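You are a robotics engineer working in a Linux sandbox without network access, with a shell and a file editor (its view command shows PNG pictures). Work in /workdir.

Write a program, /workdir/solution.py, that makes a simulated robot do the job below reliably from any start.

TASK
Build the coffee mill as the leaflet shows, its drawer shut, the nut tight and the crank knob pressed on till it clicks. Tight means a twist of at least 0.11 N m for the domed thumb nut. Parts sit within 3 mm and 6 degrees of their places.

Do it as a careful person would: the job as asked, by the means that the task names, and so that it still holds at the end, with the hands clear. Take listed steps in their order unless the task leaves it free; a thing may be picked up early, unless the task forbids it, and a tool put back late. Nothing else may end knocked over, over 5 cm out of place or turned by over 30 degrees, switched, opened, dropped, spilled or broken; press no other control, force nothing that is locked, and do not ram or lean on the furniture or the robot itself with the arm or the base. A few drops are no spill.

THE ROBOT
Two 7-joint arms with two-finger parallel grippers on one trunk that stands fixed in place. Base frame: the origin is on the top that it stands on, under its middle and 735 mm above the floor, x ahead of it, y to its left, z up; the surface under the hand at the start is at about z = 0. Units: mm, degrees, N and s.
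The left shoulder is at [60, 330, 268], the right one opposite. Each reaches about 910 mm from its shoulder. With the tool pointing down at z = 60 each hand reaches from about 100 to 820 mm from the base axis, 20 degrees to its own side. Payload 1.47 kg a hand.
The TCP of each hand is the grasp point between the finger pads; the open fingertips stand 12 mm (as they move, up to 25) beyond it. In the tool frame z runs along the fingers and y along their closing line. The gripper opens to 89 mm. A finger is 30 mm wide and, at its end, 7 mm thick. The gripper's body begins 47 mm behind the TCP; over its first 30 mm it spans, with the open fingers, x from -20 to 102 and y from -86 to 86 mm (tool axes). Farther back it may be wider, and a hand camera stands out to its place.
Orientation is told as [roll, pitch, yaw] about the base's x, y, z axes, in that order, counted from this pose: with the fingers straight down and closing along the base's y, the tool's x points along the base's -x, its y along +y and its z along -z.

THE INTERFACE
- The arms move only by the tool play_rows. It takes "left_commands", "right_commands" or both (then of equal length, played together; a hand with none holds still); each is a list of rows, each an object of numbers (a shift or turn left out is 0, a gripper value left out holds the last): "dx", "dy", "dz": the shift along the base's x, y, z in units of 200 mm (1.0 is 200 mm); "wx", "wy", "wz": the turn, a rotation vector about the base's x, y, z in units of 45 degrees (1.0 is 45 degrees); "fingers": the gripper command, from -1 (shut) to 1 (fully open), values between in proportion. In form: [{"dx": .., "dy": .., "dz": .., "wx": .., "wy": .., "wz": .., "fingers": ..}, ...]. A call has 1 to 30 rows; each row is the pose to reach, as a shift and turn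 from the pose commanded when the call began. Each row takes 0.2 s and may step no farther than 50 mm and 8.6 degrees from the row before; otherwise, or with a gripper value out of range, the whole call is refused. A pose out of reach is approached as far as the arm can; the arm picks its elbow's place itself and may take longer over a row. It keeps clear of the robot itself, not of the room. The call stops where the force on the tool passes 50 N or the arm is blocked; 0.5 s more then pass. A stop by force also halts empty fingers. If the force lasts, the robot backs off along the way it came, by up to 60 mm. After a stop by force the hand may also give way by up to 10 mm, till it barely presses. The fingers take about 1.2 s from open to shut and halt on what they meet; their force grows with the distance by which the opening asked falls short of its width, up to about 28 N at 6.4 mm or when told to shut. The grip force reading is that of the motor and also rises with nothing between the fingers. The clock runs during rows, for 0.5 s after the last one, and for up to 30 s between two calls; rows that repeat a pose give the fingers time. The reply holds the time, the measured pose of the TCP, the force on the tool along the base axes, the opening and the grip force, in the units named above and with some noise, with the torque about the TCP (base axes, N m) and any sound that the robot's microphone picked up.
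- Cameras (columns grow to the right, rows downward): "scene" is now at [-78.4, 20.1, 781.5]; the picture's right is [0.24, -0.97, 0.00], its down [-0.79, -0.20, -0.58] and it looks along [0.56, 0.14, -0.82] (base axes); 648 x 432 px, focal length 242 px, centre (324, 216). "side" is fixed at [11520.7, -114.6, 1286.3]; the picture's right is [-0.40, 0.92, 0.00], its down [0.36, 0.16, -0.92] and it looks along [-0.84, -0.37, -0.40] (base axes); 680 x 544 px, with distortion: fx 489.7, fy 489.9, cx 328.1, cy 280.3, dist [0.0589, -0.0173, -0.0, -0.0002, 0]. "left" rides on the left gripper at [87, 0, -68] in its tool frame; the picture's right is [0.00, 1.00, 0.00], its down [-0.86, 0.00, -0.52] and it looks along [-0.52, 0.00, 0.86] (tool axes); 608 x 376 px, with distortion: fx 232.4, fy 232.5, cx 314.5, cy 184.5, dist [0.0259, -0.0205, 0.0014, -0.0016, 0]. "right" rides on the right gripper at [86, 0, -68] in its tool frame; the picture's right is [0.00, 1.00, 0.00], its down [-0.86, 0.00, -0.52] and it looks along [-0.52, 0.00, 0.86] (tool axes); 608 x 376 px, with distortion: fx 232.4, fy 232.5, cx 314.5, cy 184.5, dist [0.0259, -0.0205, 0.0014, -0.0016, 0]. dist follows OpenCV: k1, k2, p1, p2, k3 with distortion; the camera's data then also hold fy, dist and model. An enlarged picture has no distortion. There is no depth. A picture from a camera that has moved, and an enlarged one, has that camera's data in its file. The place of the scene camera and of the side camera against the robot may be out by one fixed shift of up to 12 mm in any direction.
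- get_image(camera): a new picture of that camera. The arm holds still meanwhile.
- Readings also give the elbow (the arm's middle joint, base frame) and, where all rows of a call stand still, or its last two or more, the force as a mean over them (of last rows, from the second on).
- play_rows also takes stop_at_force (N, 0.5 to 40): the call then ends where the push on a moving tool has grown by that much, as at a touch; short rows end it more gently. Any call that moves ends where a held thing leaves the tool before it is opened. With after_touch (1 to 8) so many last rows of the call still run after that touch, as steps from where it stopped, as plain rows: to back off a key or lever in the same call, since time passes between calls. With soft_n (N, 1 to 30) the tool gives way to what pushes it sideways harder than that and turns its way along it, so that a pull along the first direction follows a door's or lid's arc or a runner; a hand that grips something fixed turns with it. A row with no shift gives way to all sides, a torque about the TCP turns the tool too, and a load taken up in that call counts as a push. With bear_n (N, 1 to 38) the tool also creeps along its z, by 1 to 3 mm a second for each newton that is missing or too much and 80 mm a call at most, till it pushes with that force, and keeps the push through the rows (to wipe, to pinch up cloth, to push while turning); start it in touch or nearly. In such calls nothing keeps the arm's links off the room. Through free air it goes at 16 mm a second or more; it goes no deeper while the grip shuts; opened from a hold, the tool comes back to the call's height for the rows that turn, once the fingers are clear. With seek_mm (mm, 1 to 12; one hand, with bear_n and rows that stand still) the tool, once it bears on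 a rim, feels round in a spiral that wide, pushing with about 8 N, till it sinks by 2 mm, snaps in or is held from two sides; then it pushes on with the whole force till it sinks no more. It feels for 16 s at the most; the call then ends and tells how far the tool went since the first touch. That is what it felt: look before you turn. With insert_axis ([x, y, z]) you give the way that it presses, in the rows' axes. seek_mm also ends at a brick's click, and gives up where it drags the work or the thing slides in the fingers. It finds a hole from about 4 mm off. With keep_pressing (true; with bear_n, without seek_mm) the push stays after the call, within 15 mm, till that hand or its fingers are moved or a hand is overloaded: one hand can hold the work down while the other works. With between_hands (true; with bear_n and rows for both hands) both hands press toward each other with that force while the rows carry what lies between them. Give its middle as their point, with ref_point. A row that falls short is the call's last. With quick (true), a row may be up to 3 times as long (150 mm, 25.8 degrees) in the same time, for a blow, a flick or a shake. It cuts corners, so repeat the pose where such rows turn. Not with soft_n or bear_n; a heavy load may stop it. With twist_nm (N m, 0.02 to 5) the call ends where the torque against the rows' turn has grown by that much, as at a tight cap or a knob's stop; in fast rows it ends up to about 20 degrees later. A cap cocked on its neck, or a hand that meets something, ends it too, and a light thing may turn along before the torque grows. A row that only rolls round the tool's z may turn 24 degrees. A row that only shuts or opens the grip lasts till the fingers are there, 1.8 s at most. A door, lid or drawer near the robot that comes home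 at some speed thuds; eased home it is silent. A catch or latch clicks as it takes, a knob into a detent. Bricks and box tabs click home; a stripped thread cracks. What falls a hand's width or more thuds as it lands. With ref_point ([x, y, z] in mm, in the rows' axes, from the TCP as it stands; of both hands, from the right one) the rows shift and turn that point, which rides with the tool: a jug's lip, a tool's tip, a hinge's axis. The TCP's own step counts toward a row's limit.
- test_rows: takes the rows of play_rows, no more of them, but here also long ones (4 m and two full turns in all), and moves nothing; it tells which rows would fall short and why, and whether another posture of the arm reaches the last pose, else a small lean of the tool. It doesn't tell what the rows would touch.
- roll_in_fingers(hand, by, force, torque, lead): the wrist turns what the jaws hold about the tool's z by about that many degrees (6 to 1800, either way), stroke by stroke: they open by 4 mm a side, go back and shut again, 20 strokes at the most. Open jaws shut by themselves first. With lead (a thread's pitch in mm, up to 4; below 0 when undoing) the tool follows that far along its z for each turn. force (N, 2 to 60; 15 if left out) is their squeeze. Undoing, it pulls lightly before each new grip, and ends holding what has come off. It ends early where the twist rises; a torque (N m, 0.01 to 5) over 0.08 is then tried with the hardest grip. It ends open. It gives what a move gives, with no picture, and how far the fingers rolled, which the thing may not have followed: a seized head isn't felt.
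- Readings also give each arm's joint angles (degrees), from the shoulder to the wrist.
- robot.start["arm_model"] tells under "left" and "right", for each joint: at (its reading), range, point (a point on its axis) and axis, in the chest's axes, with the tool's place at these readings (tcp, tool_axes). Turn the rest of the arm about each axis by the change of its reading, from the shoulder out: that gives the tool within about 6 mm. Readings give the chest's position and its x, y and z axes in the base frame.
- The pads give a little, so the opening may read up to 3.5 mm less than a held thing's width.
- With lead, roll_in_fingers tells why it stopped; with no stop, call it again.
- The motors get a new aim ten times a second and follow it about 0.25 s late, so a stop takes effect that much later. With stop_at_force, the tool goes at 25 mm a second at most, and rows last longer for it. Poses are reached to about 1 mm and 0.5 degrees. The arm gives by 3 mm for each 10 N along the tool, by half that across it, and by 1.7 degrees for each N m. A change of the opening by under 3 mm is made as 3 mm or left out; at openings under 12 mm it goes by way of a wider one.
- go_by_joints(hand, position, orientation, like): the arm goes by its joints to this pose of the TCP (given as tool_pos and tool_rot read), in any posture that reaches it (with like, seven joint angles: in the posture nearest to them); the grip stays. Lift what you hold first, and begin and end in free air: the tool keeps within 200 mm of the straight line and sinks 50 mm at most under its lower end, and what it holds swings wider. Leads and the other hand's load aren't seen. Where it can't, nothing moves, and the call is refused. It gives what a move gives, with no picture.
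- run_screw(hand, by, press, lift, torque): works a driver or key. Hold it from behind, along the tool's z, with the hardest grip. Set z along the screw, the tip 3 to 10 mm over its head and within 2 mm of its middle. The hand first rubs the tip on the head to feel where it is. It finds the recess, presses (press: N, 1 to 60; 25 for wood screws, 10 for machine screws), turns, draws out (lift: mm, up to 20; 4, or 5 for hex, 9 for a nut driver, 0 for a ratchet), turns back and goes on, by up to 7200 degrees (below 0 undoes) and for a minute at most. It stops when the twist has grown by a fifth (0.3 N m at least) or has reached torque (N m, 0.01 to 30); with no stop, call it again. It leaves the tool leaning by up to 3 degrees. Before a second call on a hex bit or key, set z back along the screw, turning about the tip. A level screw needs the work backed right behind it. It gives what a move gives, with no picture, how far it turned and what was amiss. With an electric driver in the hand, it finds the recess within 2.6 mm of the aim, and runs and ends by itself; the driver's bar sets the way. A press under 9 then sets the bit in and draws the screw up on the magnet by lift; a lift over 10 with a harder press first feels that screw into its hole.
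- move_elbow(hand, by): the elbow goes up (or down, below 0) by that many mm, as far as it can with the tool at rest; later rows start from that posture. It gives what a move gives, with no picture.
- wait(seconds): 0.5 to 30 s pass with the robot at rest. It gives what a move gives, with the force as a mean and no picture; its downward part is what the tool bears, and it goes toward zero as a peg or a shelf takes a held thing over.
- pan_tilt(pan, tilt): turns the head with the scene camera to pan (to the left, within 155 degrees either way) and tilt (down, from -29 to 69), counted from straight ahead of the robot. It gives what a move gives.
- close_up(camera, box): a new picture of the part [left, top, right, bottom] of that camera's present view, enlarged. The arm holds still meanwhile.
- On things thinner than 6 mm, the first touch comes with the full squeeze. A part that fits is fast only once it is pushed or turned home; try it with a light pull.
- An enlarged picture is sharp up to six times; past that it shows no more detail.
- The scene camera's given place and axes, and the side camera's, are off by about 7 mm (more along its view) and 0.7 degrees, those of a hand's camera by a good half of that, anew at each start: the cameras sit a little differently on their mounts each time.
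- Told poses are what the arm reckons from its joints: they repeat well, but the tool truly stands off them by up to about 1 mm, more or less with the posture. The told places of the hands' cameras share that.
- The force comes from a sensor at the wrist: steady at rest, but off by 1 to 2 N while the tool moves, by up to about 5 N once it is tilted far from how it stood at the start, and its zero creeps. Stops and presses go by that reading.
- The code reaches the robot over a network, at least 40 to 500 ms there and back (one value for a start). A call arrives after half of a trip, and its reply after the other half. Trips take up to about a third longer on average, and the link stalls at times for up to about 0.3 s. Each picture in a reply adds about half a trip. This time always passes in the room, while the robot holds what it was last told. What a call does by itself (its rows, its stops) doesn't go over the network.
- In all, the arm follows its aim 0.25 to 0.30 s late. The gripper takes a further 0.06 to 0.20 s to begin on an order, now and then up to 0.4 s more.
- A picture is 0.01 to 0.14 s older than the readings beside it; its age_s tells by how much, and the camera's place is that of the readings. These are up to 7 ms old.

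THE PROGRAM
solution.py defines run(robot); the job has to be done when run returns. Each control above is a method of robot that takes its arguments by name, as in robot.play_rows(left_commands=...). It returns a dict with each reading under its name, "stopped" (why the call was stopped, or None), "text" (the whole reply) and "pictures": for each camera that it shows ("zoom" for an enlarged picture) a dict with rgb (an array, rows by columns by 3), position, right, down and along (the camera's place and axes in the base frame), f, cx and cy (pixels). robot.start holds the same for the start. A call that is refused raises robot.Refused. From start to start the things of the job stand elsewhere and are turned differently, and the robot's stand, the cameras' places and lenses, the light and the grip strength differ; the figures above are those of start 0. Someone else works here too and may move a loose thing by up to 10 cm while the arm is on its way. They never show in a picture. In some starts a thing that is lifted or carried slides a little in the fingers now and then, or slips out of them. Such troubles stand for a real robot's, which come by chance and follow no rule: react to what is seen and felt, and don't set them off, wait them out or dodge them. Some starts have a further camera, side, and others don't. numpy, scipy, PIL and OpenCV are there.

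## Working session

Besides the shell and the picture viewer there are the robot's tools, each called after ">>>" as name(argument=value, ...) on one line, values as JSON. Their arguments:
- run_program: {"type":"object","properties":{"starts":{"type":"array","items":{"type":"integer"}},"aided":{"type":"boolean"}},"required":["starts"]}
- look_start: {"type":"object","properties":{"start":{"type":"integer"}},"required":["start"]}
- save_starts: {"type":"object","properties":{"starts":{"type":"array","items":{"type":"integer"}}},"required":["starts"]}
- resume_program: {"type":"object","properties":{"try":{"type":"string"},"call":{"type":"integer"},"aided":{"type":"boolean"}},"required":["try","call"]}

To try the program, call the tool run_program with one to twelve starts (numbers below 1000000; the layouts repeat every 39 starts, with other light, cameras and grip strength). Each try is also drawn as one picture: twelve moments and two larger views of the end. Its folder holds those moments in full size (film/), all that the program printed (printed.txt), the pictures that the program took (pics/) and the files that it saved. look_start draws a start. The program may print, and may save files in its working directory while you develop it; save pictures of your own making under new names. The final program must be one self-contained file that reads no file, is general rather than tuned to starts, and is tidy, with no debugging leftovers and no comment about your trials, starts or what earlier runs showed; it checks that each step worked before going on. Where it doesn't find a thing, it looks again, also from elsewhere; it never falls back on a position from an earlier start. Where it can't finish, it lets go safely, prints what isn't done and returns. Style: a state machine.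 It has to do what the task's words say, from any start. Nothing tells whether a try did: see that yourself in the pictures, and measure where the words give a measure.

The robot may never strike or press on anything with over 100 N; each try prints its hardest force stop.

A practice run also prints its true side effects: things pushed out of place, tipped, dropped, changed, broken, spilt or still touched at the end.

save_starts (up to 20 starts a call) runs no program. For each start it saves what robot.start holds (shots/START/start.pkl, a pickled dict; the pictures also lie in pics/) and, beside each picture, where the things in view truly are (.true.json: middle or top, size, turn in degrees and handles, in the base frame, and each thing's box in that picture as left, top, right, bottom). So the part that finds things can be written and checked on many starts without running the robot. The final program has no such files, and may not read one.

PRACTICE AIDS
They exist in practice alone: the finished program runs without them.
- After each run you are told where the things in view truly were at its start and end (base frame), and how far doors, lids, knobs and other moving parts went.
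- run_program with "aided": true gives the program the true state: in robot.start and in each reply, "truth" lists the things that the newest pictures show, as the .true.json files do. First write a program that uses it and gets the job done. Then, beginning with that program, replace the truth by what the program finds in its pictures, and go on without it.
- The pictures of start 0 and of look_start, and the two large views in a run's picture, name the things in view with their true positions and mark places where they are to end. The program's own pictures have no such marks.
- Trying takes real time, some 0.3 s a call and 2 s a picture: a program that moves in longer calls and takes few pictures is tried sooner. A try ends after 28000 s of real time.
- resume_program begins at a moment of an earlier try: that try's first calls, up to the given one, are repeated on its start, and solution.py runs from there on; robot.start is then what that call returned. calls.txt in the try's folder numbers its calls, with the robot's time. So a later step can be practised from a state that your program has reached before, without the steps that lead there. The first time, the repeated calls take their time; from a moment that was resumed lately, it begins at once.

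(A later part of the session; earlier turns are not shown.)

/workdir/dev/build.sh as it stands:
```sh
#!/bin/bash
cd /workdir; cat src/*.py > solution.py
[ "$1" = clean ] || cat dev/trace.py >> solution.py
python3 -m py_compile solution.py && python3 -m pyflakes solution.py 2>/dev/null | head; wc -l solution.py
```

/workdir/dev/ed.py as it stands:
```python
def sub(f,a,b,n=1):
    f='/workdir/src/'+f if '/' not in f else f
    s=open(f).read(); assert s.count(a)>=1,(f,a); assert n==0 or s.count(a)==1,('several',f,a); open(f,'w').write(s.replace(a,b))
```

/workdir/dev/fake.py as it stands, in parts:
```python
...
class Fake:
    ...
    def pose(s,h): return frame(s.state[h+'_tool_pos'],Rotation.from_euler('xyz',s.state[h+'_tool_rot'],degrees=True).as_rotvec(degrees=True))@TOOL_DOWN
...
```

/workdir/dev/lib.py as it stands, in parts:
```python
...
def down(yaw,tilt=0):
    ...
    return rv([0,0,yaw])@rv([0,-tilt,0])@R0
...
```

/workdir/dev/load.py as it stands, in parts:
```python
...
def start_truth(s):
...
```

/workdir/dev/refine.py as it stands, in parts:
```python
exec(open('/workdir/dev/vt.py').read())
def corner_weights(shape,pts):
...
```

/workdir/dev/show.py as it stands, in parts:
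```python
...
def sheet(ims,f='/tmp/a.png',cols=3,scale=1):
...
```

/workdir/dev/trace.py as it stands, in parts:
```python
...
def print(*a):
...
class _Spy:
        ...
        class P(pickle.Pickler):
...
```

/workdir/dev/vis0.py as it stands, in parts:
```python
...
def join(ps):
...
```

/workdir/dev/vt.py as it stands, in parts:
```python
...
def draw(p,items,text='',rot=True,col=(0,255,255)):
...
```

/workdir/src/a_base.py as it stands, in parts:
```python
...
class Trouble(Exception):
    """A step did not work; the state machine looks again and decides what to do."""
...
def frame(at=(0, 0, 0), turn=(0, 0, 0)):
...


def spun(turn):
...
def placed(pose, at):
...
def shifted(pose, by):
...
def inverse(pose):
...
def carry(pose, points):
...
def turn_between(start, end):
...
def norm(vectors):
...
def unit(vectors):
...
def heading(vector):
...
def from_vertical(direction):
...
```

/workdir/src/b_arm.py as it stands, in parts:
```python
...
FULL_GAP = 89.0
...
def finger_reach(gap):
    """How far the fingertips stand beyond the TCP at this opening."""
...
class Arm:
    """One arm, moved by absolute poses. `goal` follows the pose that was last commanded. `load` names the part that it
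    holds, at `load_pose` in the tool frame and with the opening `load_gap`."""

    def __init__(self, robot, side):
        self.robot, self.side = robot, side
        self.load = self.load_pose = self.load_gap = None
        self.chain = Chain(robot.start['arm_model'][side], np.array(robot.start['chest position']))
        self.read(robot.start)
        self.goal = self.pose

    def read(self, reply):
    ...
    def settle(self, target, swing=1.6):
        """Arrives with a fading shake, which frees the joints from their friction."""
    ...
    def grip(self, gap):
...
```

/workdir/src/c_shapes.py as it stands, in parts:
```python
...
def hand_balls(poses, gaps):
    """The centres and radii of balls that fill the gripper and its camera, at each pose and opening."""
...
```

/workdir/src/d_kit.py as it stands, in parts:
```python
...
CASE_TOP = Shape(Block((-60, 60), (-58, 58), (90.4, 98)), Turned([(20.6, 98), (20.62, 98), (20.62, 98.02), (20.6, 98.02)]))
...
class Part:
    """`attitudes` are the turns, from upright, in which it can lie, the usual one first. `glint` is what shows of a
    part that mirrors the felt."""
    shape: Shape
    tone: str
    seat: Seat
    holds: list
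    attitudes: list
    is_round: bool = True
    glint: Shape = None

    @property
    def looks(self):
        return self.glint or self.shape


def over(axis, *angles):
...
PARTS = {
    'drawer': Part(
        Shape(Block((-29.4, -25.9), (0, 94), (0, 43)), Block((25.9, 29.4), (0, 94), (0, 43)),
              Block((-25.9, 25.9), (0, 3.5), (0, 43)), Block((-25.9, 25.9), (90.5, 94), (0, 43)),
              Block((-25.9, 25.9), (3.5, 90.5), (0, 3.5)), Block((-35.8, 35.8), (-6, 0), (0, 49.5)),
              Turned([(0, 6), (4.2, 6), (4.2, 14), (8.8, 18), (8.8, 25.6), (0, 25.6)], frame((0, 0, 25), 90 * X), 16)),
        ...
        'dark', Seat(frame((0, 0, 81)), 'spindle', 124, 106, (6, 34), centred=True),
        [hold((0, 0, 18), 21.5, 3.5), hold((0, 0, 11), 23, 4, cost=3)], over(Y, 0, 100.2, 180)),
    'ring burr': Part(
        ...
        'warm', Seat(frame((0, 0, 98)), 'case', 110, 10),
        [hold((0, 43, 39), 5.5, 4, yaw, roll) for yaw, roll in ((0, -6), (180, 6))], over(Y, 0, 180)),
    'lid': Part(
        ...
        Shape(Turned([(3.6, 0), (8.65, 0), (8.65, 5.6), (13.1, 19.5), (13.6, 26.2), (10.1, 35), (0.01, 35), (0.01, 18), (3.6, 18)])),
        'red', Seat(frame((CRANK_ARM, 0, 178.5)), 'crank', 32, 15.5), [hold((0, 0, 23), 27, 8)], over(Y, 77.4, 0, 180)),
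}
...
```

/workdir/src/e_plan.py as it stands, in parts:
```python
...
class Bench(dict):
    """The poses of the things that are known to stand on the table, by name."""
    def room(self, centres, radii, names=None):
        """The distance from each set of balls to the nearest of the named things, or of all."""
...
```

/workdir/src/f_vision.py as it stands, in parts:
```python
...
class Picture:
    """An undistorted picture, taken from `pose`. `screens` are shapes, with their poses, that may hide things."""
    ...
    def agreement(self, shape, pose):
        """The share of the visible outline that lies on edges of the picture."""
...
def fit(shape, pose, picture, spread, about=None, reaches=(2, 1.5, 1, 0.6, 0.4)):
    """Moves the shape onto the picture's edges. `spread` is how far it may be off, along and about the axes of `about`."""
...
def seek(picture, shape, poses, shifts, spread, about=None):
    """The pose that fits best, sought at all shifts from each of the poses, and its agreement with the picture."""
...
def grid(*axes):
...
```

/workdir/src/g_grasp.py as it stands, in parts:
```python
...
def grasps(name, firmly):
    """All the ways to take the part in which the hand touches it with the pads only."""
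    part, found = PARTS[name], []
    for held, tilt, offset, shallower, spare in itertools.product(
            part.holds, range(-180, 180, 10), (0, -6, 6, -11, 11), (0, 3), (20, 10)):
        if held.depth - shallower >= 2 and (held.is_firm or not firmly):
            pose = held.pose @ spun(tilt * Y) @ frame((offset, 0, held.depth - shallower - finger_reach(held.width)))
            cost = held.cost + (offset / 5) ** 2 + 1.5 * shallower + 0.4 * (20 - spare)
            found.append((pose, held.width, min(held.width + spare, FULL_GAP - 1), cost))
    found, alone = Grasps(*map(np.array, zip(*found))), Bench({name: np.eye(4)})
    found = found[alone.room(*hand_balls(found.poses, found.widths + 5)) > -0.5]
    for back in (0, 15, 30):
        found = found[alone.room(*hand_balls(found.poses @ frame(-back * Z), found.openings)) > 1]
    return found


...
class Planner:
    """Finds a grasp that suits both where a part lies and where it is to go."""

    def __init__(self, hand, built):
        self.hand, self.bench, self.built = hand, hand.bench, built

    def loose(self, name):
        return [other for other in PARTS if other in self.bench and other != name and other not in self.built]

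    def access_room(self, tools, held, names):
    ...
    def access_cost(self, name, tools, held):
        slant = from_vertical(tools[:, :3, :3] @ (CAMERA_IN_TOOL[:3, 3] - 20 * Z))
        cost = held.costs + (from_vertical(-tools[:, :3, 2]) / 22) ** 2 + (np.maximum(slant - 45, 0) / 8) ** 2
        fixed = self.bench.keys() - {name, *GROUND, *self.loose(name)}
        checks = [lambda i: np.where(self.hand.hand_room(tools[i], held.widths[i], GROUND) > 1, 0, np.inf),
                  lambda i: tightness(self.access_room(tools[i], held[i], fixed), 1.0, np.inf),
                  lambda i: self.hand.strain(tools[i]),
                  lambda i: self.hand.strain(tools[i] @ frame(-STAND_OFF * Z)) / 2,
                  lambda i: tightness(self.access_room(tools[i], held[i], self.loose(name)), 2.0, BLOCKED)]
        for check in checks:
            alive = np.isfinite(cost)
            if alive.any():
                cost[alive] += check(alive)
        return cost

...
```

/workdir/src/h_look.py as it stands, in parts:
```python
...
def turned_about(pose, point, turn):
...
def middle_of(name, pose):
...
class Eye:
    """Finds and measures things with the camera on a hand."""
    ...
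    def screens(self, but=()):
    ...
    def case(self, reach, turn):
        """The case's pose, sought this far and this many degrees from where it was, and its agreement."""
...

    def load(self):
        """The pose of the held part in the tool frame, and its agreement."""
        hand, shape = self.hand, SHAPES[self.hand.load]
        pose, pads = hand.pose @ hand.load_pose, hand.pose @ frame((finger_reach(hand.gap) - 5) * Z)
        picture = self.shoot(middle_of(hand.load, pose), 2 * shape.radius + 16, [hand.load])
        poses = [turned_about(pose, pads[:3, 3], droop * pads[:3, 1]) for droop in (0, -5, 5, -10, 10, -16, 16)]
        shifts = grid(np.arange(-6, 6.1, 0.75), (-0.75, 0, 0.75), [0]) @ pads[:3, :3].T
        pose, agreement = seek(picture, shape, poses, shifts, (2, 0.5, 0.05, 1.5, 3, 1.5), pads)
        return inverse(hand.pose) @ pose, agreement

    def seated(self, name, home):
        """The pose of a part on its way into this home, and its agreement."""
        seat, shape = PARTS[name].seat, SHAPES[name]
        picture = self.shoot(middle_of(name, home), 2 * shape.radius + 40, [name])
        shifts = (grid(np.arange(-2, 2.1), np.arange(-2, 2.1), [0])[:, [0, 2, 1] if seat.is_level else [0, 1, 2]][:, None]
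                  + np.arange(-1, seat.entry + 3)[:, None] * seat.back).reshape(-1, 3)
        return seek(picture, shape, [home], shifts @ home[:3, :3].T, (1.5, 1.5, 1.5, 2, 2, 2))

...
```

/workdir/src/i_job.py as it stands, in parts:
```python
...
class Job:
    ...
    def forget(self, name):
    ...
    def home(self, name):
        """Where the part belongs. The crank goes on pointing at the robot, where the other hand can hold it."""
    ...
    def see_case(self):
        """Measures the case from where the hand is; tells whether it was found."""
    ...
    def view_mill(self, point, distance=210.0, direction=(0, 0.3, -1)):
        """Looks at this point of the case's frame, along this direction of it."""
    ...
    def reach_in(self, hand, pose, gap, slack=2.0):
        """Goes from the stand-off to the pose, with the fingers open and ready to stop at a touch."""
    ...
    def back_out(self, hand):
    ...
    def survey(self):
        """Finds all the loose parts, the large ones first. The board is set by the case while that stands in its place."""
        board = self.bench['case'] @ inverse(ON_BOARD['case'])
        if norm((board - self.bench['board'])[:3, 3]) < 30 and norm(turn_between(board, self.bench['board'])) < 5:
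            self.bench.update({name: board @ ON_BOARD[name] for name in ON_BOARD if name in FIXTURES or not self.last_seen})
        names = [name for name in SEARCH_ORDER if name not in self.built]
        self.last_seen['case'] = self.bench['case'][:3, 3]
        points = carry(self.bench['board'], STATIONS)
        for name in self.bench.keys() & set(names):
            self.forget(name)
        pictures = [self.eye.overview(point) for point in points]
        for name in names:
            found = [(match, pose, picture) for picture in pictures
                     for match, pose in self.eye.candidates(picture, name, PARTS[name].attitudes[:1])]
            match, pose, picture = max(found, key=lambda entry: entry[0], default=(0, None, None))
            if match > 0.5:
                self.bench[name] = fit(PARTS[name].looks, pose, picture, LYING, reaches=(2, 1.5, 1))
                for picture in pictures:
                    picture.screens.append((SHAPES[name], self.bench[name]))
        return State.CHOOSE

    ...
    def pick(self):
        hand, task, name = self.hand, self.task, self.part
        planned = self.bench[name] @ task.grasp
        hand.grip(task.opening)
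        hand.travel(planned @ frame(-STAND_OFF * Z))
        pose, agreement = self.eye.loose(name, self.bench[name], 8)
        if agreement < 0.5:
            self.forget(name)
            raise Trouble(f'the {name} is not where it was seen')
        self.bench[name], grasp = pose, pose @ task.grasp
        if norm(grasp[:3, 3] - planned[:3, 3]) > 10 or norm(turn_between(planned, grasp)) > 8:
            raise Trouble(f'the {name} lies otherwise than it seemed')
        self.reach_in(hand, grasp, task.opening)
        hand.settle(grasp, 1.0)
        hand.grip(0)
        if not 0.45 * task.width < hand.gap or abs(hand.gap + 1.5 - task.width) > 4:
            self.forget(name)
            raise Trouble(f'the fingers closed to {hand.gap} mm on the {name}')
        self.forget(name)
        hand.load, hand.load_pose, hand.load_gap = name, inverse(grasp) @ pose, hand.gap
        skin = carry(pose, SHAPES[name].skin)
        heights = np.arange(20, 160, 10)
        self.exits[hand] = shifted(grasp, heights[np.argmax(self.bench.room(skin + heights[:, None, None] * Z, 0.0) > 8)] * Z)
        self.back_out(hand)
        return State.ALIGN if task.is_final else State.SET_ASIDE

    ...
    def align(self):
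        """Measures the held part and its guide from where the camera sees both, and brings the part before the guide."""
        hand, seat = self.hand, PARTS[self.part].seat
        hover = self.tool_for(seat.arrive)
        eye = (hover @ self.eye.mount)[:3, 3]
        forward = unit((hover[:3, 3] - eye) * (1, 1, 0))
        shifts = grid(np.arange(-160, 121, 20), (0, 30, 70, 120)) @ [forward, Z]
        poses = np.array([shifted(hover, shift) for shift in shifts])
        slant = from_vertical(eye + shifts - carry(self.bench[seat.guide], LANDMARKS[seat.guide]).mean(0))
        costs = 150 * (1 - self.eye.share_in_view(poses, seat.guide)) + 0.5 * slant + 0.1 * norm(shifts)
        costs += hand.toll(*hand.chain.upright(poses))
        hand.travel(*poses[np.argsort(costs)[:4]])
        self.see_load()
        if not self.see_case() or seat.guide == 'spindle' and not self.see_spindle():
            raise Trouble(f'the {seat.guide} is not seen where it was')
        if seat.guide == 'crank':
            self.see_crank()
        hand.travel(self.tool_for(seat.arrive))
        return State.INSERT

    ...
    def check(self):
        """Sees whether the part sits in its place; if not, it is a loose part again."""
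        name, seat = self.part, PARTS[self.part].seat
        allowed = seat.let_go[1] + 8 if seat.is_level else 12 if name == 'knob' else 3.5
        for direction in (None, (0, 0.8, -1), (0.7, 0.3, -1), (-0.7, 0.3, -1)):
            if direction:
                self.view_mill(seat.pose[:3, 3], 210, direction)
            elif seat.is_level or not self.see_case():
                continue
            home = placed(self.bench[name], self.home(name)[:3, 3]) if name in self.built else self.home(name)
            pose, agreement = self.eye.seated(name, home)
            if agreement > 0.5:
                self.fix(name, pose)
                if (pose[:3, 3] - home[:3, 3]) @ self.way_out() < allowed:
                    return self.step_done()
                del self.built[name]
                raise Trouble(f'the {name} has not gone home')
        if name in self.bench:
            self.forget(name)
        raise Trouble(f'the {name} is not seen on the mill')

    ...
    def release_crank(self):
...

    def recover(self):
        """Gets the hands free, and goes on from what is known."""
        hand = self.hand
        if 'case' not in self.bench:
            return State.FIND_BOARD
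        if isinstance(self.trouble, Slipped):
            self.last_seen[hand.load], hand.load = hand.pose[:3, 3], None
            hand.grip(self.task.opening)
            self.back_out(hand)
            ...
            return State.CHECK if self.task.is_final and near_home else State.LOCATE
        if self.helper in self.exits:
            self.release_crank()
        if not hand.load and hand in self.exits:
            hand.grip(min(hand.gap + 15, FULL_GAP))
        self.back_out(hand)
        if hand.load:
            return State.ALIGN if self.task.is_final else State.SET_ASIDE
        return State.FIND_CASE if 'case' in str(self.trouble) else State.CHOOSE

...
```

```bash
cd /workdir; grep -A28 -m1 "^PICK spindle" runs/030_start0/log.txt | cut -c1-170; tail -12 runs/030_start0/log.txt | cut -c1-170;  echo; grep -A22 -m1 "survey" runs/030_start1/log.txt | cut -c1-170; echo; grep -A44 -m1 "^PICK drawer" runs/030_start2/log.txt | cut -c1-170
```

```text
PICK spindle call 83 t165 real 273 cpu 35
    84 l play1 t177 [555.1 257.7 218.2] [0 -20 -90] F [0.2 0.3 0.1] g 30.0 
    85 l go_b t179 [715.6 108.1 185.5] [-0 -0 165] F [0.7 -0.9 -0.7] g 30.0 
  P15 loose spindle 0.85 [715.5 107.5 27.0] y177.7 t0.1  | err [0.4 -0.4 0.5] true y180.0 t0 0.4s
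    88 l play1 t183 [715.8 107.6 185.7] [0 0 163] F [0.1 -0.1 0.0] g 30.0 
    89 l play14f t187 [715.2 107.6 121.0] [-0 -0 163] F [0.2 -0.3 0.3] g 30.0 
    90 l play5 t188 [715.3 107.6 121.4] [0 0 163] F [0.2 -0.3 0.1] g 30.0 
    91 l play1 t190 [715.3 107.6 121.4] [0 0 163] F [0.3 -0.5 0.2] g 10.1 
    92 l play2 t192 [715.6 107.8 151.2] [0 0 163] F [0.0 -0.3 0.8] g 5.5 
ALIGN spindle call 92 t192 real 298 cpu 36
    93 l go_b t194 [516.3 163.1 268.7] [-0 -0 165] F [0.3 -0.4 -0.5] g 5.5 
  P16 load spindle 0.66 [534.5 158.3 176.1] y-179.7 t10.3 moved [5.1 -0.2 0.2] [-0.5 10.4 -0.2] | err [5.5 -2.5 30.9] true y-179.0 t5 0.4s
  P17 case case 0.99 [556.1 152.8 9.0] y179.9 t0.2  | err [1.1 -0.1 0.0] true y180.0 t0 0.4s
    98 l play2 t201 [555.3 152.0 239.3] [-1 -10 165] F [0.2 -0.4 -0.7] g 5.5 
INSERT spindle call 98 t201 real 314 cpu 37
    99 l play8f t202 [555.2 152.2 229.4] [-1 -10 165] F [0.5 -0.3 0.4] g 5.1 TOUCH
## INSERT: the spindle met something above its place
RECOVER spindle call 99 t202 real 317 cpu 37
    100 l play1 t204 [554.4 152.3 239.4] [-1 -10 165] F [0.1 -0.2 -0.7] g 5.1 
ALIGN spindle call 100 t204 real 319 cpu 37
    101 l play2 t205 [554.6 152.5 268.8] [-1 -10 165] F [-0.1 -0.6 -0.8] g 5.1 
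  P18 load spindle 0.70 [556.4 152.7 174.1] y-179.9 t0.4 moved [0.5 0.2 0.5] [-0.2 -0.4 -0.1] | err [10.6 -4.5 27.6] true y-179.0 t6 0.4s
  P19 case case 0.90 [555.9 152.5 9.0] y179.9 t0.2  | err [0.9 -0.4 0.0] true y180.0 t0 0.4s
    106 l play2 t211 [554.0 152.4 240.6] [-1 -10 165] F [-0.1 -0.5 -0.5] g 5.1 
INSERT spindle call 106 t211 real 332 cpu 38
    107 l play8f t213 [554.8 152.3 229.1] [-1 -10 165] F [0.1 -0.3 0.3] g 5.1 TOUCH
## INSERT: the spindle met something above its place
RECOVER spindle call 107 t213 real 335 cpu 38
    108 l play1 t214 [553.5 152.2 240.0] [-1 -10 165] F [-0.1 -0.4 -0.5] g 5.1 
    162 l play2 t286 [555.5 152.6 239.3] [-1 -8 166] F [-0.2 -0.4 -0.4] g 5.1 
INSERT spindle call 162 t286 real 459 cpu 45
    163 l play8f t288 [556.2 152.5 227.8] [-1 -8 166] F [0.2 -0.6 0.9] g 5.1 TOUCH
## INSERT: the spindle met something above its place
FINISH spindle call 163 t288 real 462 cpu 45
    164 l play1 t289 [555.5 152.7 239.2] [-1 -8 166] F [-0.1 -0.6 -0.6] g 5.1 
SET_ASIDE spindle call 164 t289 real 464 cpu 45
    165 l go_b t290 [572.9 217.9 241.5] [-1 -8 165] F [0.3 -1.6 3.0] g 8.2 
    166 l go_b t292 [574.1 260.7 193.8] [-1 -9 166] F [-0.1 -0.6 0.4] g 0.0 stopped (left hand): the held thing left the tool; the commanded pose is now the measured one
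## FINISH: the spindle slipped out of the fingers
## Not done: set in the spindle; put on the cone burr; put on the ring burr
END t292 real 469 cpu 45

  survey drawer [565 283] spindle [716 108] cone [859 109] ring burr [756 168] hopper [405 126] lid [242 98] setting ring [245 350] crank [379 245] nut [341 363] knob [27
CHOOSE None call 21 t34 real 82 cpu 23
PLAN None call 21 t34 real 82 cpu 23
  plan drawer final tilt -30>-30 lift 48 w 59 79 [] at [580 287 54] to [557 235 66]
PICK drawer call 21 t34 real 83 cpu 24
    22 l play1 t58 [233.7 269.4 335.0] [-0 20 150] F [0.0 0.1 0.1] g 79.2 
    23 l go_b t62 [610.6 296.7 110.1] [-0 30 16] F [-0.1 -0.1 0.1] g 79.2 
  P6 loose drawer 0.63 [595.6 291.9 9.1] y106.4 t0.1  | err [0.8 0.3 -0.1] true y106.0 t0 0.4s
    26 l play1 t65 [609.1 296.1 110.2] [-0 30 16] F [0.0 -0.1 0.1] g 79.2 
    27 l play13f t68 [577.5 286.8 54.4] [-0 30 16] F [0.2 0.0 0.0] g 79.2 
    28 l play5 t70 [577.9 285.9 54.3] [-0 30 16] F [0.1 -0.1 0.1] g 79.2 
    29 l play1 t72 [578.0 286.4 54.5] [-0 30 16] F [0.1 -0.2 0.1] g 71.1 
## PICK: the fingers closed to 71.1 mm on the drawer
RECOVER drawer call 29 t72 real 121 cpu 24
    30 l play1 t73 [577.8 286.8 54.4] [-0 30 16] F [0.1 -0.1 0.0] g 86.0 
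    31 l play3 t75 [608.7 295.7 110.8] [-0 30 16] F [0.2 -0.1 0.1] g 86.0 
CHOOSE drawer call 31 t75 real 125 cpu 24
PLAN drawer call 31 t75 real 125 cpu 24
LOCATE drawer call 31 t75 real 125 cpu 24
    32 l go_b t77 [606.2 293.1 210.6] [11 19 46] F [0.1 0.0 -0.3] g 86.0 
    33 l go_b t80 [484.2 282.1 326.2] [0 20 -180] F [-0.1 0.0 -0.1] g 86.0 
  P7 candidates drawer 0.91 [563 282 34] t0 0.86 [563 282 34] t180 0.74 [542 276 34] t0 0.46 [698 398 36] t90 true [562.0, 281.0, 34.0] 0
  P8 loose drawer 0.64 [596.8 292.2 9.1] y106.5 t0.0  | err [2.0 1.5 -0.2] true y107.0 t0 0.5s

PICK drawer call 39 t83 real 142 cpu 27
    40 r play1 t85 [406.3 -238.6 101.3] [0 0 -120] F [-0.2 0.0 -0.3] g 78.7 
    41 r go_b t87 [392.0 -334.7 121.3] [0 0 178] F [0.3 0.3 0.1] g 78.7 
  P8 loose drawer 0.69 [370.1 -334.8 9.3] y-91.8 t0.1  | err [1.3 0.1 0.0] true y-92.0 t0 0.5s
    44 r play1 t90 [389.3 -335.7 121.2] [0 0 178] F [-0.2 0.3 -0.5] g 78.7 
    45 r play14f t93 [389.1 -335.7 56.6] [0 -0 178] F [0.0 0.3 0.4] g 78.7 
    46 r play5 t95 [389.6 -335.4 56.4] [0 0 178] F [0.0 0.3 -0.1] g 78.7 
    47 r play1 t97 [389.7 -335.4 56.5] [0 0 178] F [0.6 0.5 0.2] g 58.8 
    48 r play1 t98 [388.7 -335.4 77.1] [0 0 178] F [0.0 0.2 -0.4] g 58.8 
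ALIGN drawer call 48 t98 real 160 cpu 28
    49 r go_b t100 [429.4 -328.4 176.5] [0 -0 -161] F [0.6 0.3 -0.7] g 58.8 
    50 r go_b t102 [543.8 -292.4 187.2] [-0 0 -90] F [0.0 -0.1 -0.7] g 58.8 
  P9 load drawer 0.62 [542.4 -311.6 139.8] y-0.3 t2.5 moved [-0.8 -0.2 0.0] [1.9 1.4 0.1] | err [0.4 -1.1 0.4] true y0.0 t0 0.4s
  P10 case case 0.96 [546.2 -203.2 9.0] y2.3 t0.0  | err [1.2 -0.4 0.0] true y0.0 t0 0.4s
    55 r play2 t107 [554.2 -331.4 188.2] [1 -1 -88] F [0.0 0.1 -0.5] g 58.8 
    56 r play2 t108 [551.3 -349.7 166.8] [2 -2 -88] F [-0.1 0.6 -0.4] g 58.8 
    57 r go_b t110 [552.1 -349.5 67.8] [2 -2 -88] F [-0.5 0.2 -0.6] g 58.8 
INSERT drawer call 57 t110 real 180 cpu 29
    58 r play4f t111 [551.5 -333.6 67.6] [2 -2 -88] F [0.0 0.3 -0.6] g 58.8 
    59 r play5 t113 [551.2 -334.0 67.0] [2 -2 -88] F [0.1 0.2 -0.6] g 58.8 
    60 r play15f t115 [551.0 -330.8 67.7] [2 -2 -88] F [0.0 -0.4 -0.1] g 58.8 TOUCH
    61 r play1 t116 [551.1 -333.8 67.6] [2 -2 -88] F [0.2 0.0 -1.1] g 58.8 
    62 r play5 t117 [552.4 -334.0 67.3] [2 -2 -88] F [0.4 -0.1 -1.0] g 58.8 
    63 r play14f t119 [552.2 -330.5 67.0] [2 -2 -88] F [0.5 0.3 -1.2] g 58.8 TOUCH
    64 r play1 t120 [552.2 -333.2 67.6] [2 -2 -88] F [0.1 0.3 -1.0] g 58.8 
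    65 r play5 t122 [550.1 -334.2 67.3] [2 -2 -88] F [0.2 0.4 -0.9] g 58.8 
    66 r play14f t123 [549.9 -330.1 66.7] [2 -2 -88] F [0.7 -0.3 -0.3] g 58.8 TOUCH
    67 r play1 t124 [550.8 -333.3 67.7] [2 -2 -88] F [0.4 0.2 -0.4] g 58.8 
    68 r play5 t126 [551.4 -333.1 66.5] [2 -2 -88] F [0.4 0.3 -0.6] g 58.8 
    69 r play14f t128 [551.0 -330.2 66.2] [2 -2 -88] F [0.1 -0.3 -0.5] g 58.8 TOUCH
    70 r play1 t128 [550.8 -333.0 66.9] [2 -2 -88] F [0.1 -0.3 -0.3] g 58.8 
    71 r play5 t130 [551.1 -332.9 68.0] [2 -2 -88] F [0.0 0.2 -0.5] g 58.8 
    72 r play14f t132 [550.8 -329.4 67.5] [2 -2 -88] F [-0.2 0.0 -1.0] g 58.8 TOUCH
    73 r play1 t133 [550.8 -333.0 68.5] [2 -2 -88] F [0.1 0.1 -0.6] g 58.8 
    74 r play5 t135 [553.3 -332.5 67.8] [2 -2 -88] F [-0.1 -0.1 -0.3] g 58.8 
    75 r play14f t136 [553.3 -329.4 67.0] [2 -2 -88] F [0.3 -0.8 0.2] g 58.8 TOUCH
    76 r play1 t137 [552.8 -332.6 67.5] [2 -2 -88] F [0.2 0.1 -0.7] g 58.8 
    77 r play5 t139 [548.9 -332.7 67.3] [2 -2 -88] F [0.8 0.2 -0.2] g 58.8 
    78 r play14f t141 [548.5 -328.3 67.6] [2 -2 -88] F [-0.2 -1.3 -0.6] g 58.8 TOUCH
    79 r play1 t142 [549.4 -330.8 67.1] [2 -2 -88] F [-0.6 -0.1 -0.6] g 58.8 
    80 r play5 t144 [552.2 -331.4 66.2] [2 -2 -88] F [0.2 0.5 -0.7] g 58.8 
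    81 r play13f t145 [551.8 -329.3 66.0] [2 -2 -88] F [0.6 -0.2 -0.6] g 58.8 TOUCH
    82 r play1 t146 [551.7 -332.4 66.9] [2 -2 -88] F [-0.2 0.2 -0.8] g 58.8 
    83 r play5 t148 [549.9 -332.4 68.8] [2 -2 -88] F [-0.1 0.2 -0.1] g 58.8 
    84 r play14f t149 [549.7 -327.7 68.4] [2 -2 -88] F [0.4 -0.7 -0.1] g 58.8 TOUCH
```

```bash
cd /workdir; python3 - <<'E'
import cv2,numpy as np
f=['030_start0/v/016','030_start0/v/018','030_start1/v/006','030_start2/v/009','030_start2/v/010','030_start5/v/007','030_start5/v/025','030_start5/v/027','030_start5/v/023']
ims=[cv2.resize(cv2.imread('/workdir/runs/%s.jpg'%k),(608,378)) for k in f]
cv2.imwrite('/tmp/a.png',np.vstack([np.hstack(ims[i:i+3]) for i in (0,3,6)]))
E
sed -i 's/^    if not str(a\[0\]).startswith(.Done.): _print(\*a)/    if str(a[0]).startswith(("Not done","The coffee")): _print(str(a[0])[:60])/' dev/trace.py; grep -n "_print" dev/trace.py | cut -c1-150
```

```text
3:np.set_printoptions(suppress=True,precision=2,linewidth=250)
4:_T0=time.time(); _LOG=open('log.txt','w',1); _N=[0,0,0.0]; _TRUTH={}; _print=print
9:    if str(a[0]).startswith(("Not done","The coffee")): _print(str(a[0])[:60])
97:    except Exception: log(traceback.format_exc()); _print(traceback.format_exc()[-600:])
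```

View /tmp/a.png

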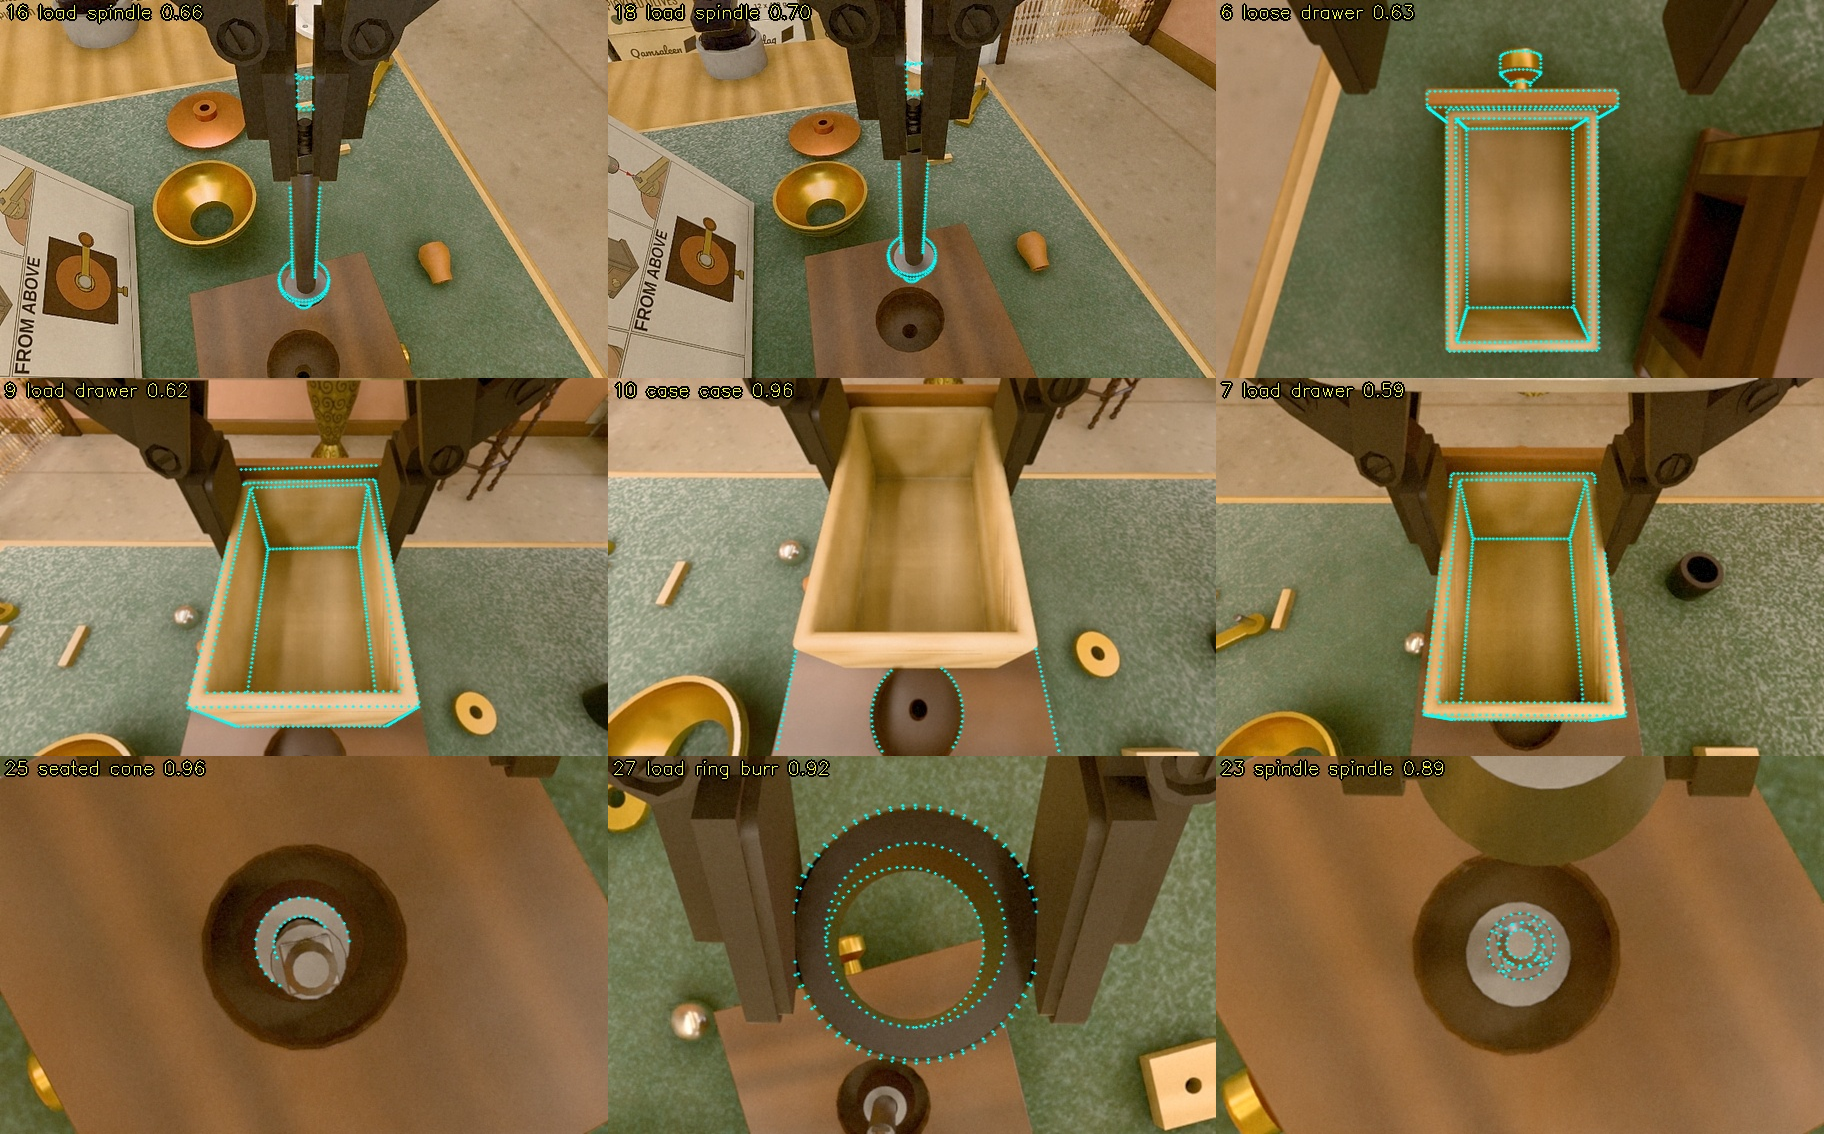

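```bash
cd /workdir; cat > dev/re_.py <<'E'
exec(open('/workdir/dev/vt.py').read())
class _H: pass
def eye_of(d):
    h=_H(); h.pose,h.gap,h.load,h.load_pose,h.load_gap,h.side=d['tool'],d['gap'],d['load'],d['load_pose'],d['load_gap'],d['side']; h.bench=Bench(d['bench'])
    e=Eye.__new__(Eye); e.hand,e.bench,e.mount=h,h.bench,d['mount']
    def shoot(point,size,but=()): e.pic=Picture(d,h.pose@e.mount,e.screens(but)); return e.pic
    e.shoot=shoot; return e
def recs(pat,method,name=None):
    for f in sorted(glob.glob('/workdir/runs/%s/k/*.pkl'%pat)):
        d=pickle.load(open(f,'rb'))
        if d.get('method')==method and (name is None or d['name'] in name.split(',')): d['id']=f.split('/')[-3].replace('start','')+':'+f[-7:-4]; yield d
def r1(v,n=1): return '['+' '.join(('%.'+str(n)+'f')%x for x in np.ravel(v))+']'
def err(d,world):
    T=d['truth'].get(d['name'])
    return '' if not T else '%s tilt %.1f/%s yaw %.1f/%s'%(r1(middle_of(d['name'],world)-T['centre']),from_vertical(world[:3,2]),T['tilt'],heading(world[:3,0]),T['yaw'])
E
cat > /tmp/t.py <<'E'
exec(open('/workdir/dev/re_.py').read())
for d in recs('030_start2','case'):
    if d['id'].endswith('010'):
        e=eye_of(d); P,a=e.case(*d['args']); print(err(d,P),a); p=e.pic
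        for yaw in (-2,0,2):
            Q=fit(CASE_TOP,d['bench']['case']@spun(yaw*Z),p,(3,3,.05,.05,.05,3)); print(yaw,err(d,Q),p.agreement(CASE_TOP,Q))
        Q=frame((545,-203,9)); print(p.agreement(CASE_TOP,Q))
        a=draw(p,[(CASE_TOP,P)]); b=draw(p,[(CASE_TOP,Q)]); sheet([a[250:,120:500],b[250:,120:500]],cols=1,scale=3)
E
python3 /tmp/t.py
```

```text
[1.2 -0.4 0.0] tilt 0.0/0 yaw 2.3/0.0 0.9582457535892318
-2 [1.8 -0.2 0.0] tilt 0.0/0 yaw -1.5/0.0 0.9340864704423278
0 [1.2 -0.4 0.0] tilt 0.0/0 yaw 2.3/0.0 0.9598938025156348
2 [1.2 -0.4 0.0] tilt 0.0/0 yaw 2.5/0.0 0.9496003597774525
0.6765551765054416
```

View /tmp/a.png

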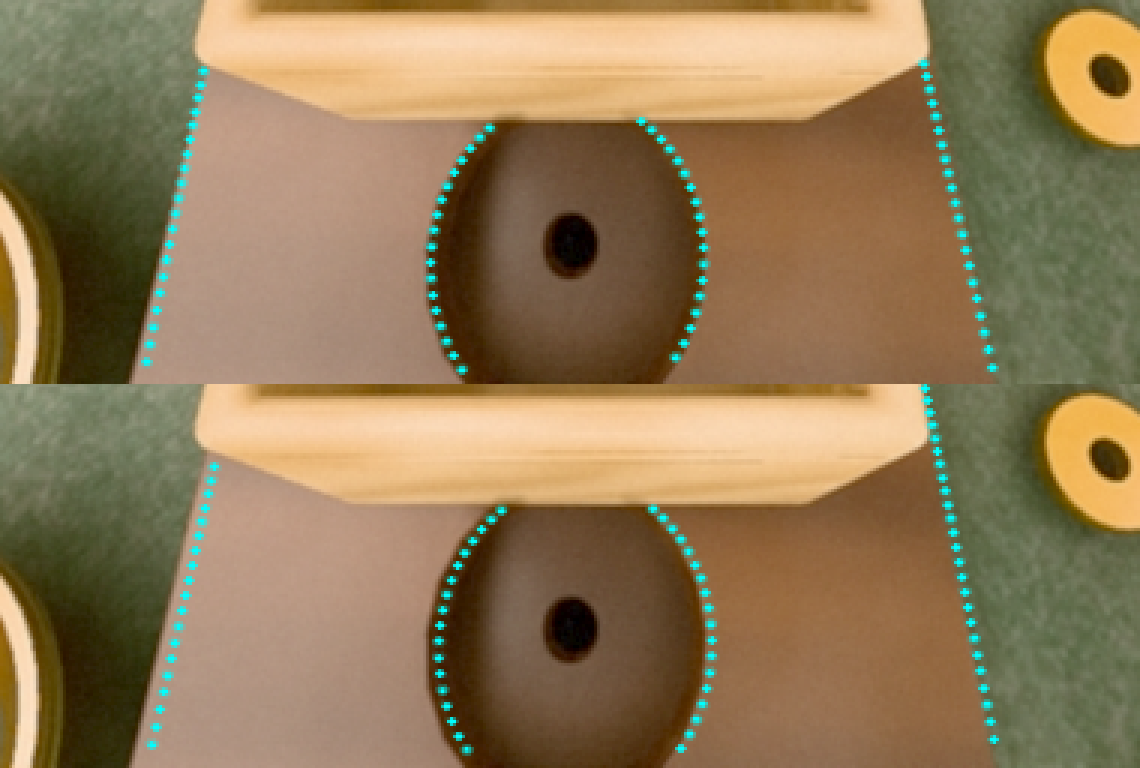

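```bash
cd /workdir; python3 - <<'E'
exec(open('/workdir/dev/ed.py').read())
s=open('src/h_look.py').read(); i=s.index('    def load(self):'); j=s.index('    def seated(')
open('src/h_look.py','w').write(s[:i]+'''    def load(self):
        """The pose of the held part in the tool frame, and its agreement. It may droop, or have slid down."""
        hand, part = self.hand, PARTS[self.hand.load]
        pose, pads = hand.pose @ hand.load_pose, carry(hand.pose, (finger_reach(hand.gap) - 5) * Z)
        picture = self.shoot(middle_of(hand.load, pose) - 6 * Z, 2 * part.shape.radius + 26, [hand.load])
        across, ray = hand.pose[:3, 1], unit(pads - picture.pose[:3, 3])
        about = placed(hand.pose @ spun(np.degrees(np.arcsin(ray @ hand.pose[:3, 0])) * Y), pads)
        spread, found = (2, 0.5, 0.02, part.wobble, 3, part.wobble), []
        for slides, along, reach in (([0], about[:3, 0], 2.5), (range(4, 40, 6), Z, 3)):
            poses = [turned_about(shifted(pose, -slide * Z), pads, droop * across)
                     for slide in slides for droop in (0, -4, 4, -9, 9, -15, 15)]
            shifts = grid(np.arange(-reach, reach + 0.1, 0.5), (-0.6, 0, 0.6)) @ [along, across]
            fitted, agreement = seek(picture, part.shape, poses, shifts, spread, about)
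            found.append((inverse(hand.pose) @ fitted, agreement - 0.06 * len(found)))
        return max(found, key=lambda entry: entry[1])

'''+s[j:])
sub('d_kit.py','''    glint: Shape = None

''','''    glint: Shape = None
    wobble: float = 0.02

''')
sub('d_kit.py','''part that mirrors the felt."""''','''part that mirrors the felt. `wobble` is how many degrees it may lean toward a pad.
    """''')
sub('d_kit.py',"over(Y, 0, 100.2, 180)),","over(Y, 0, 100.2, 180), wobble=1),")
sub('d_kit.py',"((0, -6), (180, 6))], over(Y, 0, 180)),","((0, -6), (180, 6))], over(Y, 0, 180), wobble=4),")
sub('d_kit.py',"over(Y, 77.4, 0, 180)),","over(Y, 77.4, 0, 180), wobble=3),")
sub('g_grasp.py','''    found = found[alone.room(*hand_balls(found.poses, found.widths + 5)) > -0.5]
''','''    for error in ((2, 0, 0), (-2, 0, 0), (2.5, 0, -4), (-2.5, 0, -4)):
        found = found[alone.room(*hand_balls(found.poses @ frame(error), found.widths + 5)) > -0.5]
''')
sub('g_grasp.py','''        self.hand, self.bench, self.built = hand, hand.bench, built
''','''        self.hand, self.bench, self.built = hand, hand.bench, built
        self.failed = []
''')
sub('g_grasp.py','''        fixed = self.bench.keys()''','''        for tool in self.failed:
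            cost += 30 * (norm(tools[:, :3, 3] - tool[:3, 3]) + norm(turn_between(tool, tools)) < 25)
        fixed = self.bench.keys()''')
sub('g_grasp.py','''    """Finds a grasp that suits both where a part lies and where it is to go."""''','''    """Finds a grasp that suits both where a part lies and where it is to go. It shuns the tool poses in `failed`."""''')
sub('i_job.py','''        self.reach_in(hand, grasp, task.opening)
        hand.settle(grasp, 1.0)
        hand.grip(0)
        if not 0.45 * task.width < hand.gap or abs(hand.gap + 1.5 - task.width) > 4:
            self.forget(name)
            raise Trouble(f'the fingers closed to {hand.gap} mm on the {name}')
        self.forget(name)
''','''        self.forget(name)
        self.planner.failed.append(grasp)
        self.reach_in(hand, grasp, task.opening)
        hand.settle(grasp, 1.0)
        hand.grip(0)
        if hand.gap < 0.45 * task.width or abs(hand.gap + 1 - task.width) > 4:
            raise Trouble(f'the fingers closed to {hand.gap} mm on the {name}')
        self.planner.failed.pop()
''')
sub('i_job.py','''        shifts = grid(np.arange(-160, 121, 20), (0, 30, 70, 120)) @ [forward, Z]
''','''        shifts = grid(np.arange(-160, 121, 20), np.arange(-120, 121, 40), (0, 30, 70, 120)) @ [forward, np.cross(forward, Z), Z]
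''')
sub('i_job.py','''        for direction in (None, (0, 0.8, -1), (0.7, 0.3, -1), (-0.7, 0.3, -1)):
            if direction:
                self.view_mill(seat.pose[:3, 3], 210, direction)
            elif seat.is_level or not self.see_case():
                continue
''','''        for x, y in ((0, 1), (0.8, 0.6), (-0.8, 0.6)):
            self.view_mill(carry(inverse(self.bench['case']), middle_of(name, self.home(name))), 220, (x, y, -1 if seat.is_level else -0.55))
''')
sub('i_job.py','''        if self.helper in self.exits:
            self.release_crank()
        if not hand.load and hand in self.exits:
            hand.grip(min(hand.gap + 15, FULL_GAP))
        self.back_out(hand)
        if hand.load:
            return''','''        self.free_hands()
        if hand.load:
            return''')
sub('i_job.py','''        if self.helper in self.exits:
            self.release_crank()
        self.back_out(hand)
        if hand.load:
            self.task''','''        self.free_hands()
        if hand.load:
            self.task''')
sub('i_job.py','''    def recover(self):''','''    def free_hands(self):
        if self.helper in self.exits:
            self.release_crank()
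        if self.hand in self.exits and not self.hand.load:
            self.hand.grip(min(self.hand.gap + 10, FULL_GAP))
        self.back_out(self.hand)

    def recover(self):''')
E
cat > /tmp/t.py <<'E'
exec(open('/workdir/dev/re_.py').read())
for d in recs('030_*','load'):
    if d['id'][:5]=='030_0' and int(d['id'][-3:])>18: continue
    e=eye_of(d); t=time.time(); P,a=e.load(); print(d['id'],d['name'],'%.2f'%a,err(d,d['tool']@P),'was',err(d,d['tool']@d['out'][0]),'%.1f'%(time.time()-t))
for n in PARTS: print(n,len(grasps(n,True).costs),sorted(set(np.round(np.degrees(np.arctan2(-P[2,0],-P[2,2]))).astype(int).item() for P in grasps(n,True).poses)))
E
python3 /tmp/t.py
```

```text
030_0:007 drawer 0.65 [0.4 0.4 0.5] tilt 0.8/0 yaw -179.9/180.0 was [0.4 0.2 0.6] tilt 1.1/0 yaw 179.8/180.0 1.1
030_0:016 spindle 0.89 [0.7 -0.5 1.5] tilt 5.1/5 yaw 179.9/-179.0 was [5.5 -2.5 30.9] tilt 10.3/5 yaw -179.7/-179.0 1.1
030_0:018 spindle 0.90 [4.0 -1.9 5.2] tilt 7.9/6 yaw -179.8/-179.0 was [10.6 -4.5 27.6] tilt 0.4/6 yaw -179.9/-179.0 1.1
030_2:007 setting ring 0.86 [1.0 -0.9 0.7] tilt 0.5/0 yaw 74.8/65.0 was [0.7 -1.5 0.0] tilt 0.1/0 yaw 75.0/65.0 1.0
030_2:009 drawer 0.63 [0.7 -1.1 1.1] tilt 1.1/0 yaw -0.2/0.0 was [0.4 -1.1 0.4] tilt 2.5/0 yaw -0.3/0.0 1.1
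030_2:011 drawer 0.65 [0.5 -0.6 1.1] tilt 0.1/2 yaw 2.2/2.0 was [0.5 -0.5 0.9] tilt 0.3/2 yaw 2.3/2.0 1.1
030_2:013 drawer 0.64 [0.6 -1.1 1.1] tilt 0.3/2 yaw 3.4/3.0 was [0.7 -1.0 1.1] tilt 1.4/2 yaw 3.4/3.0 1.0
030_5:007 drawer 0.57 [0.0 -0.1 0.3] tilt 1.3/0 yaw -0.1/0.0 was [-0.2 -0.0 0.3] tilt 1.4/0 yaw -0.3/0.0 1.0
030_5:016 spindle 0.88 [-0.1 0.6 0.4] tilt 1.0/0 yaw -14.8/-16.0 was [-0.6 0.5 -0.2] tilt 1.3/0 yaw -14.0/-16.0 1.0
030_5:021 cone 0.99 [-0.5 0.2 0.8] tilt 0.3/0 yaw 15.0/79.0 was [-0.6 0.2 0.7] tilt 0.4/0 yaw 14.4/79.0 1.0
030_5:027 ring burr 0.91 [-0.0 0.3 3.5] tilt 2.9/0 yaw 134.8/30.0 was [0.4 -0.3 3.0] tilt 2.7/0 yaw 134.3/30.0 1.0
drawer 1602 [-170, -160, -150, -140, -130, -120, -110, -100, -90, -80, -70, -60, -50, -40, -30, -20, -10, 0, 10, 20, 30, 40, 50, 60, 70, 80, 90, 100, 110, 120, 130, 140, 150, 160, 170, 180]
spindle 1248 [-170, -160, -150, -140, -130, -120, -110, -100, -90, -80, -70, -60, -50, -40, -30, -20, -10, 0, 10, 20, 30, 40, 50, 60, 70, 80, 90, 100, 110, 120, 130, 140, 150, 160, 170]
cone 720 [-170, -160, -150, -140, -130, -120, -110, -100, -90, -80, -70, -60, -50, -40, -30, -20, -10, 0, 10, 20, 30, 40, 50, 60, 70, 80, 90, 100, 110, 120, 130, 140, 150, 160, 170, 180]
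ring burr 1080 [-170, -160, -150, -140, -130, -120, -110, -100, -90, -80, -70, -60, -50, -40, -30, -20, -10, 0, 10, 20, 30, 40, 50, 60, 70, 80, 90, 100, 110, 120, 130, 140, 150, 160, 170, 180]
hopper 100 [-60, -50, -40, -30, -20, -10, 0, 10, 20, 30, 40, 50, 60]
lid 70 [-90, -80, -70, -60, -50, -40, -30, -20, -10, 0, 10, 20, 30, 40, 50, 60, 70, 80, 90]
setting ring 360 [-170, -160, -150, -140, -130, -120, -110, -100, -90, -80, -70, -60, -50, -40, -30, -20, -10, 0, 10, 20, 30, 40, 50, 60, 70, 80, 90, 100, 110, 120, 130, 140, 150, 160, 170, 180]
crank 1000 [-170, -160, -150, -140, -130, -120, -110, -100, -90, -80, -70, -60, -50, -40, -30, -20, -10, 0, 10, 20, 30, 40, 50, 60, 70, 80, 90, 100, 110, 120, 130, 140, 150, 160, 170, 180]
nut 720 [-170, -160, -150, -140, -130, -120, -110, -100, -90, -80, -70, -60, -50, -40, -30, -20, -10, 0, 10, 20, 30, 40, 50, 60, 70, 80, 90, 100, 110, 120, 130, 140, 150, 160, 170, 180]
knob 720 [-170, -160, -150, -140, -130, -120, -110, -100, -90, -80, -70, -60, -50, -40, -30, -20, -10, 0, 10, 20, 30, 40, 50, 60, 70, 80, 90, 100, 110, 120, 130, 140, 150, 160, 170, 180]
```

```bash
cd /workdir; rm dev/until.txt; dev/build.sh
```

```text
1831 solution.py
```

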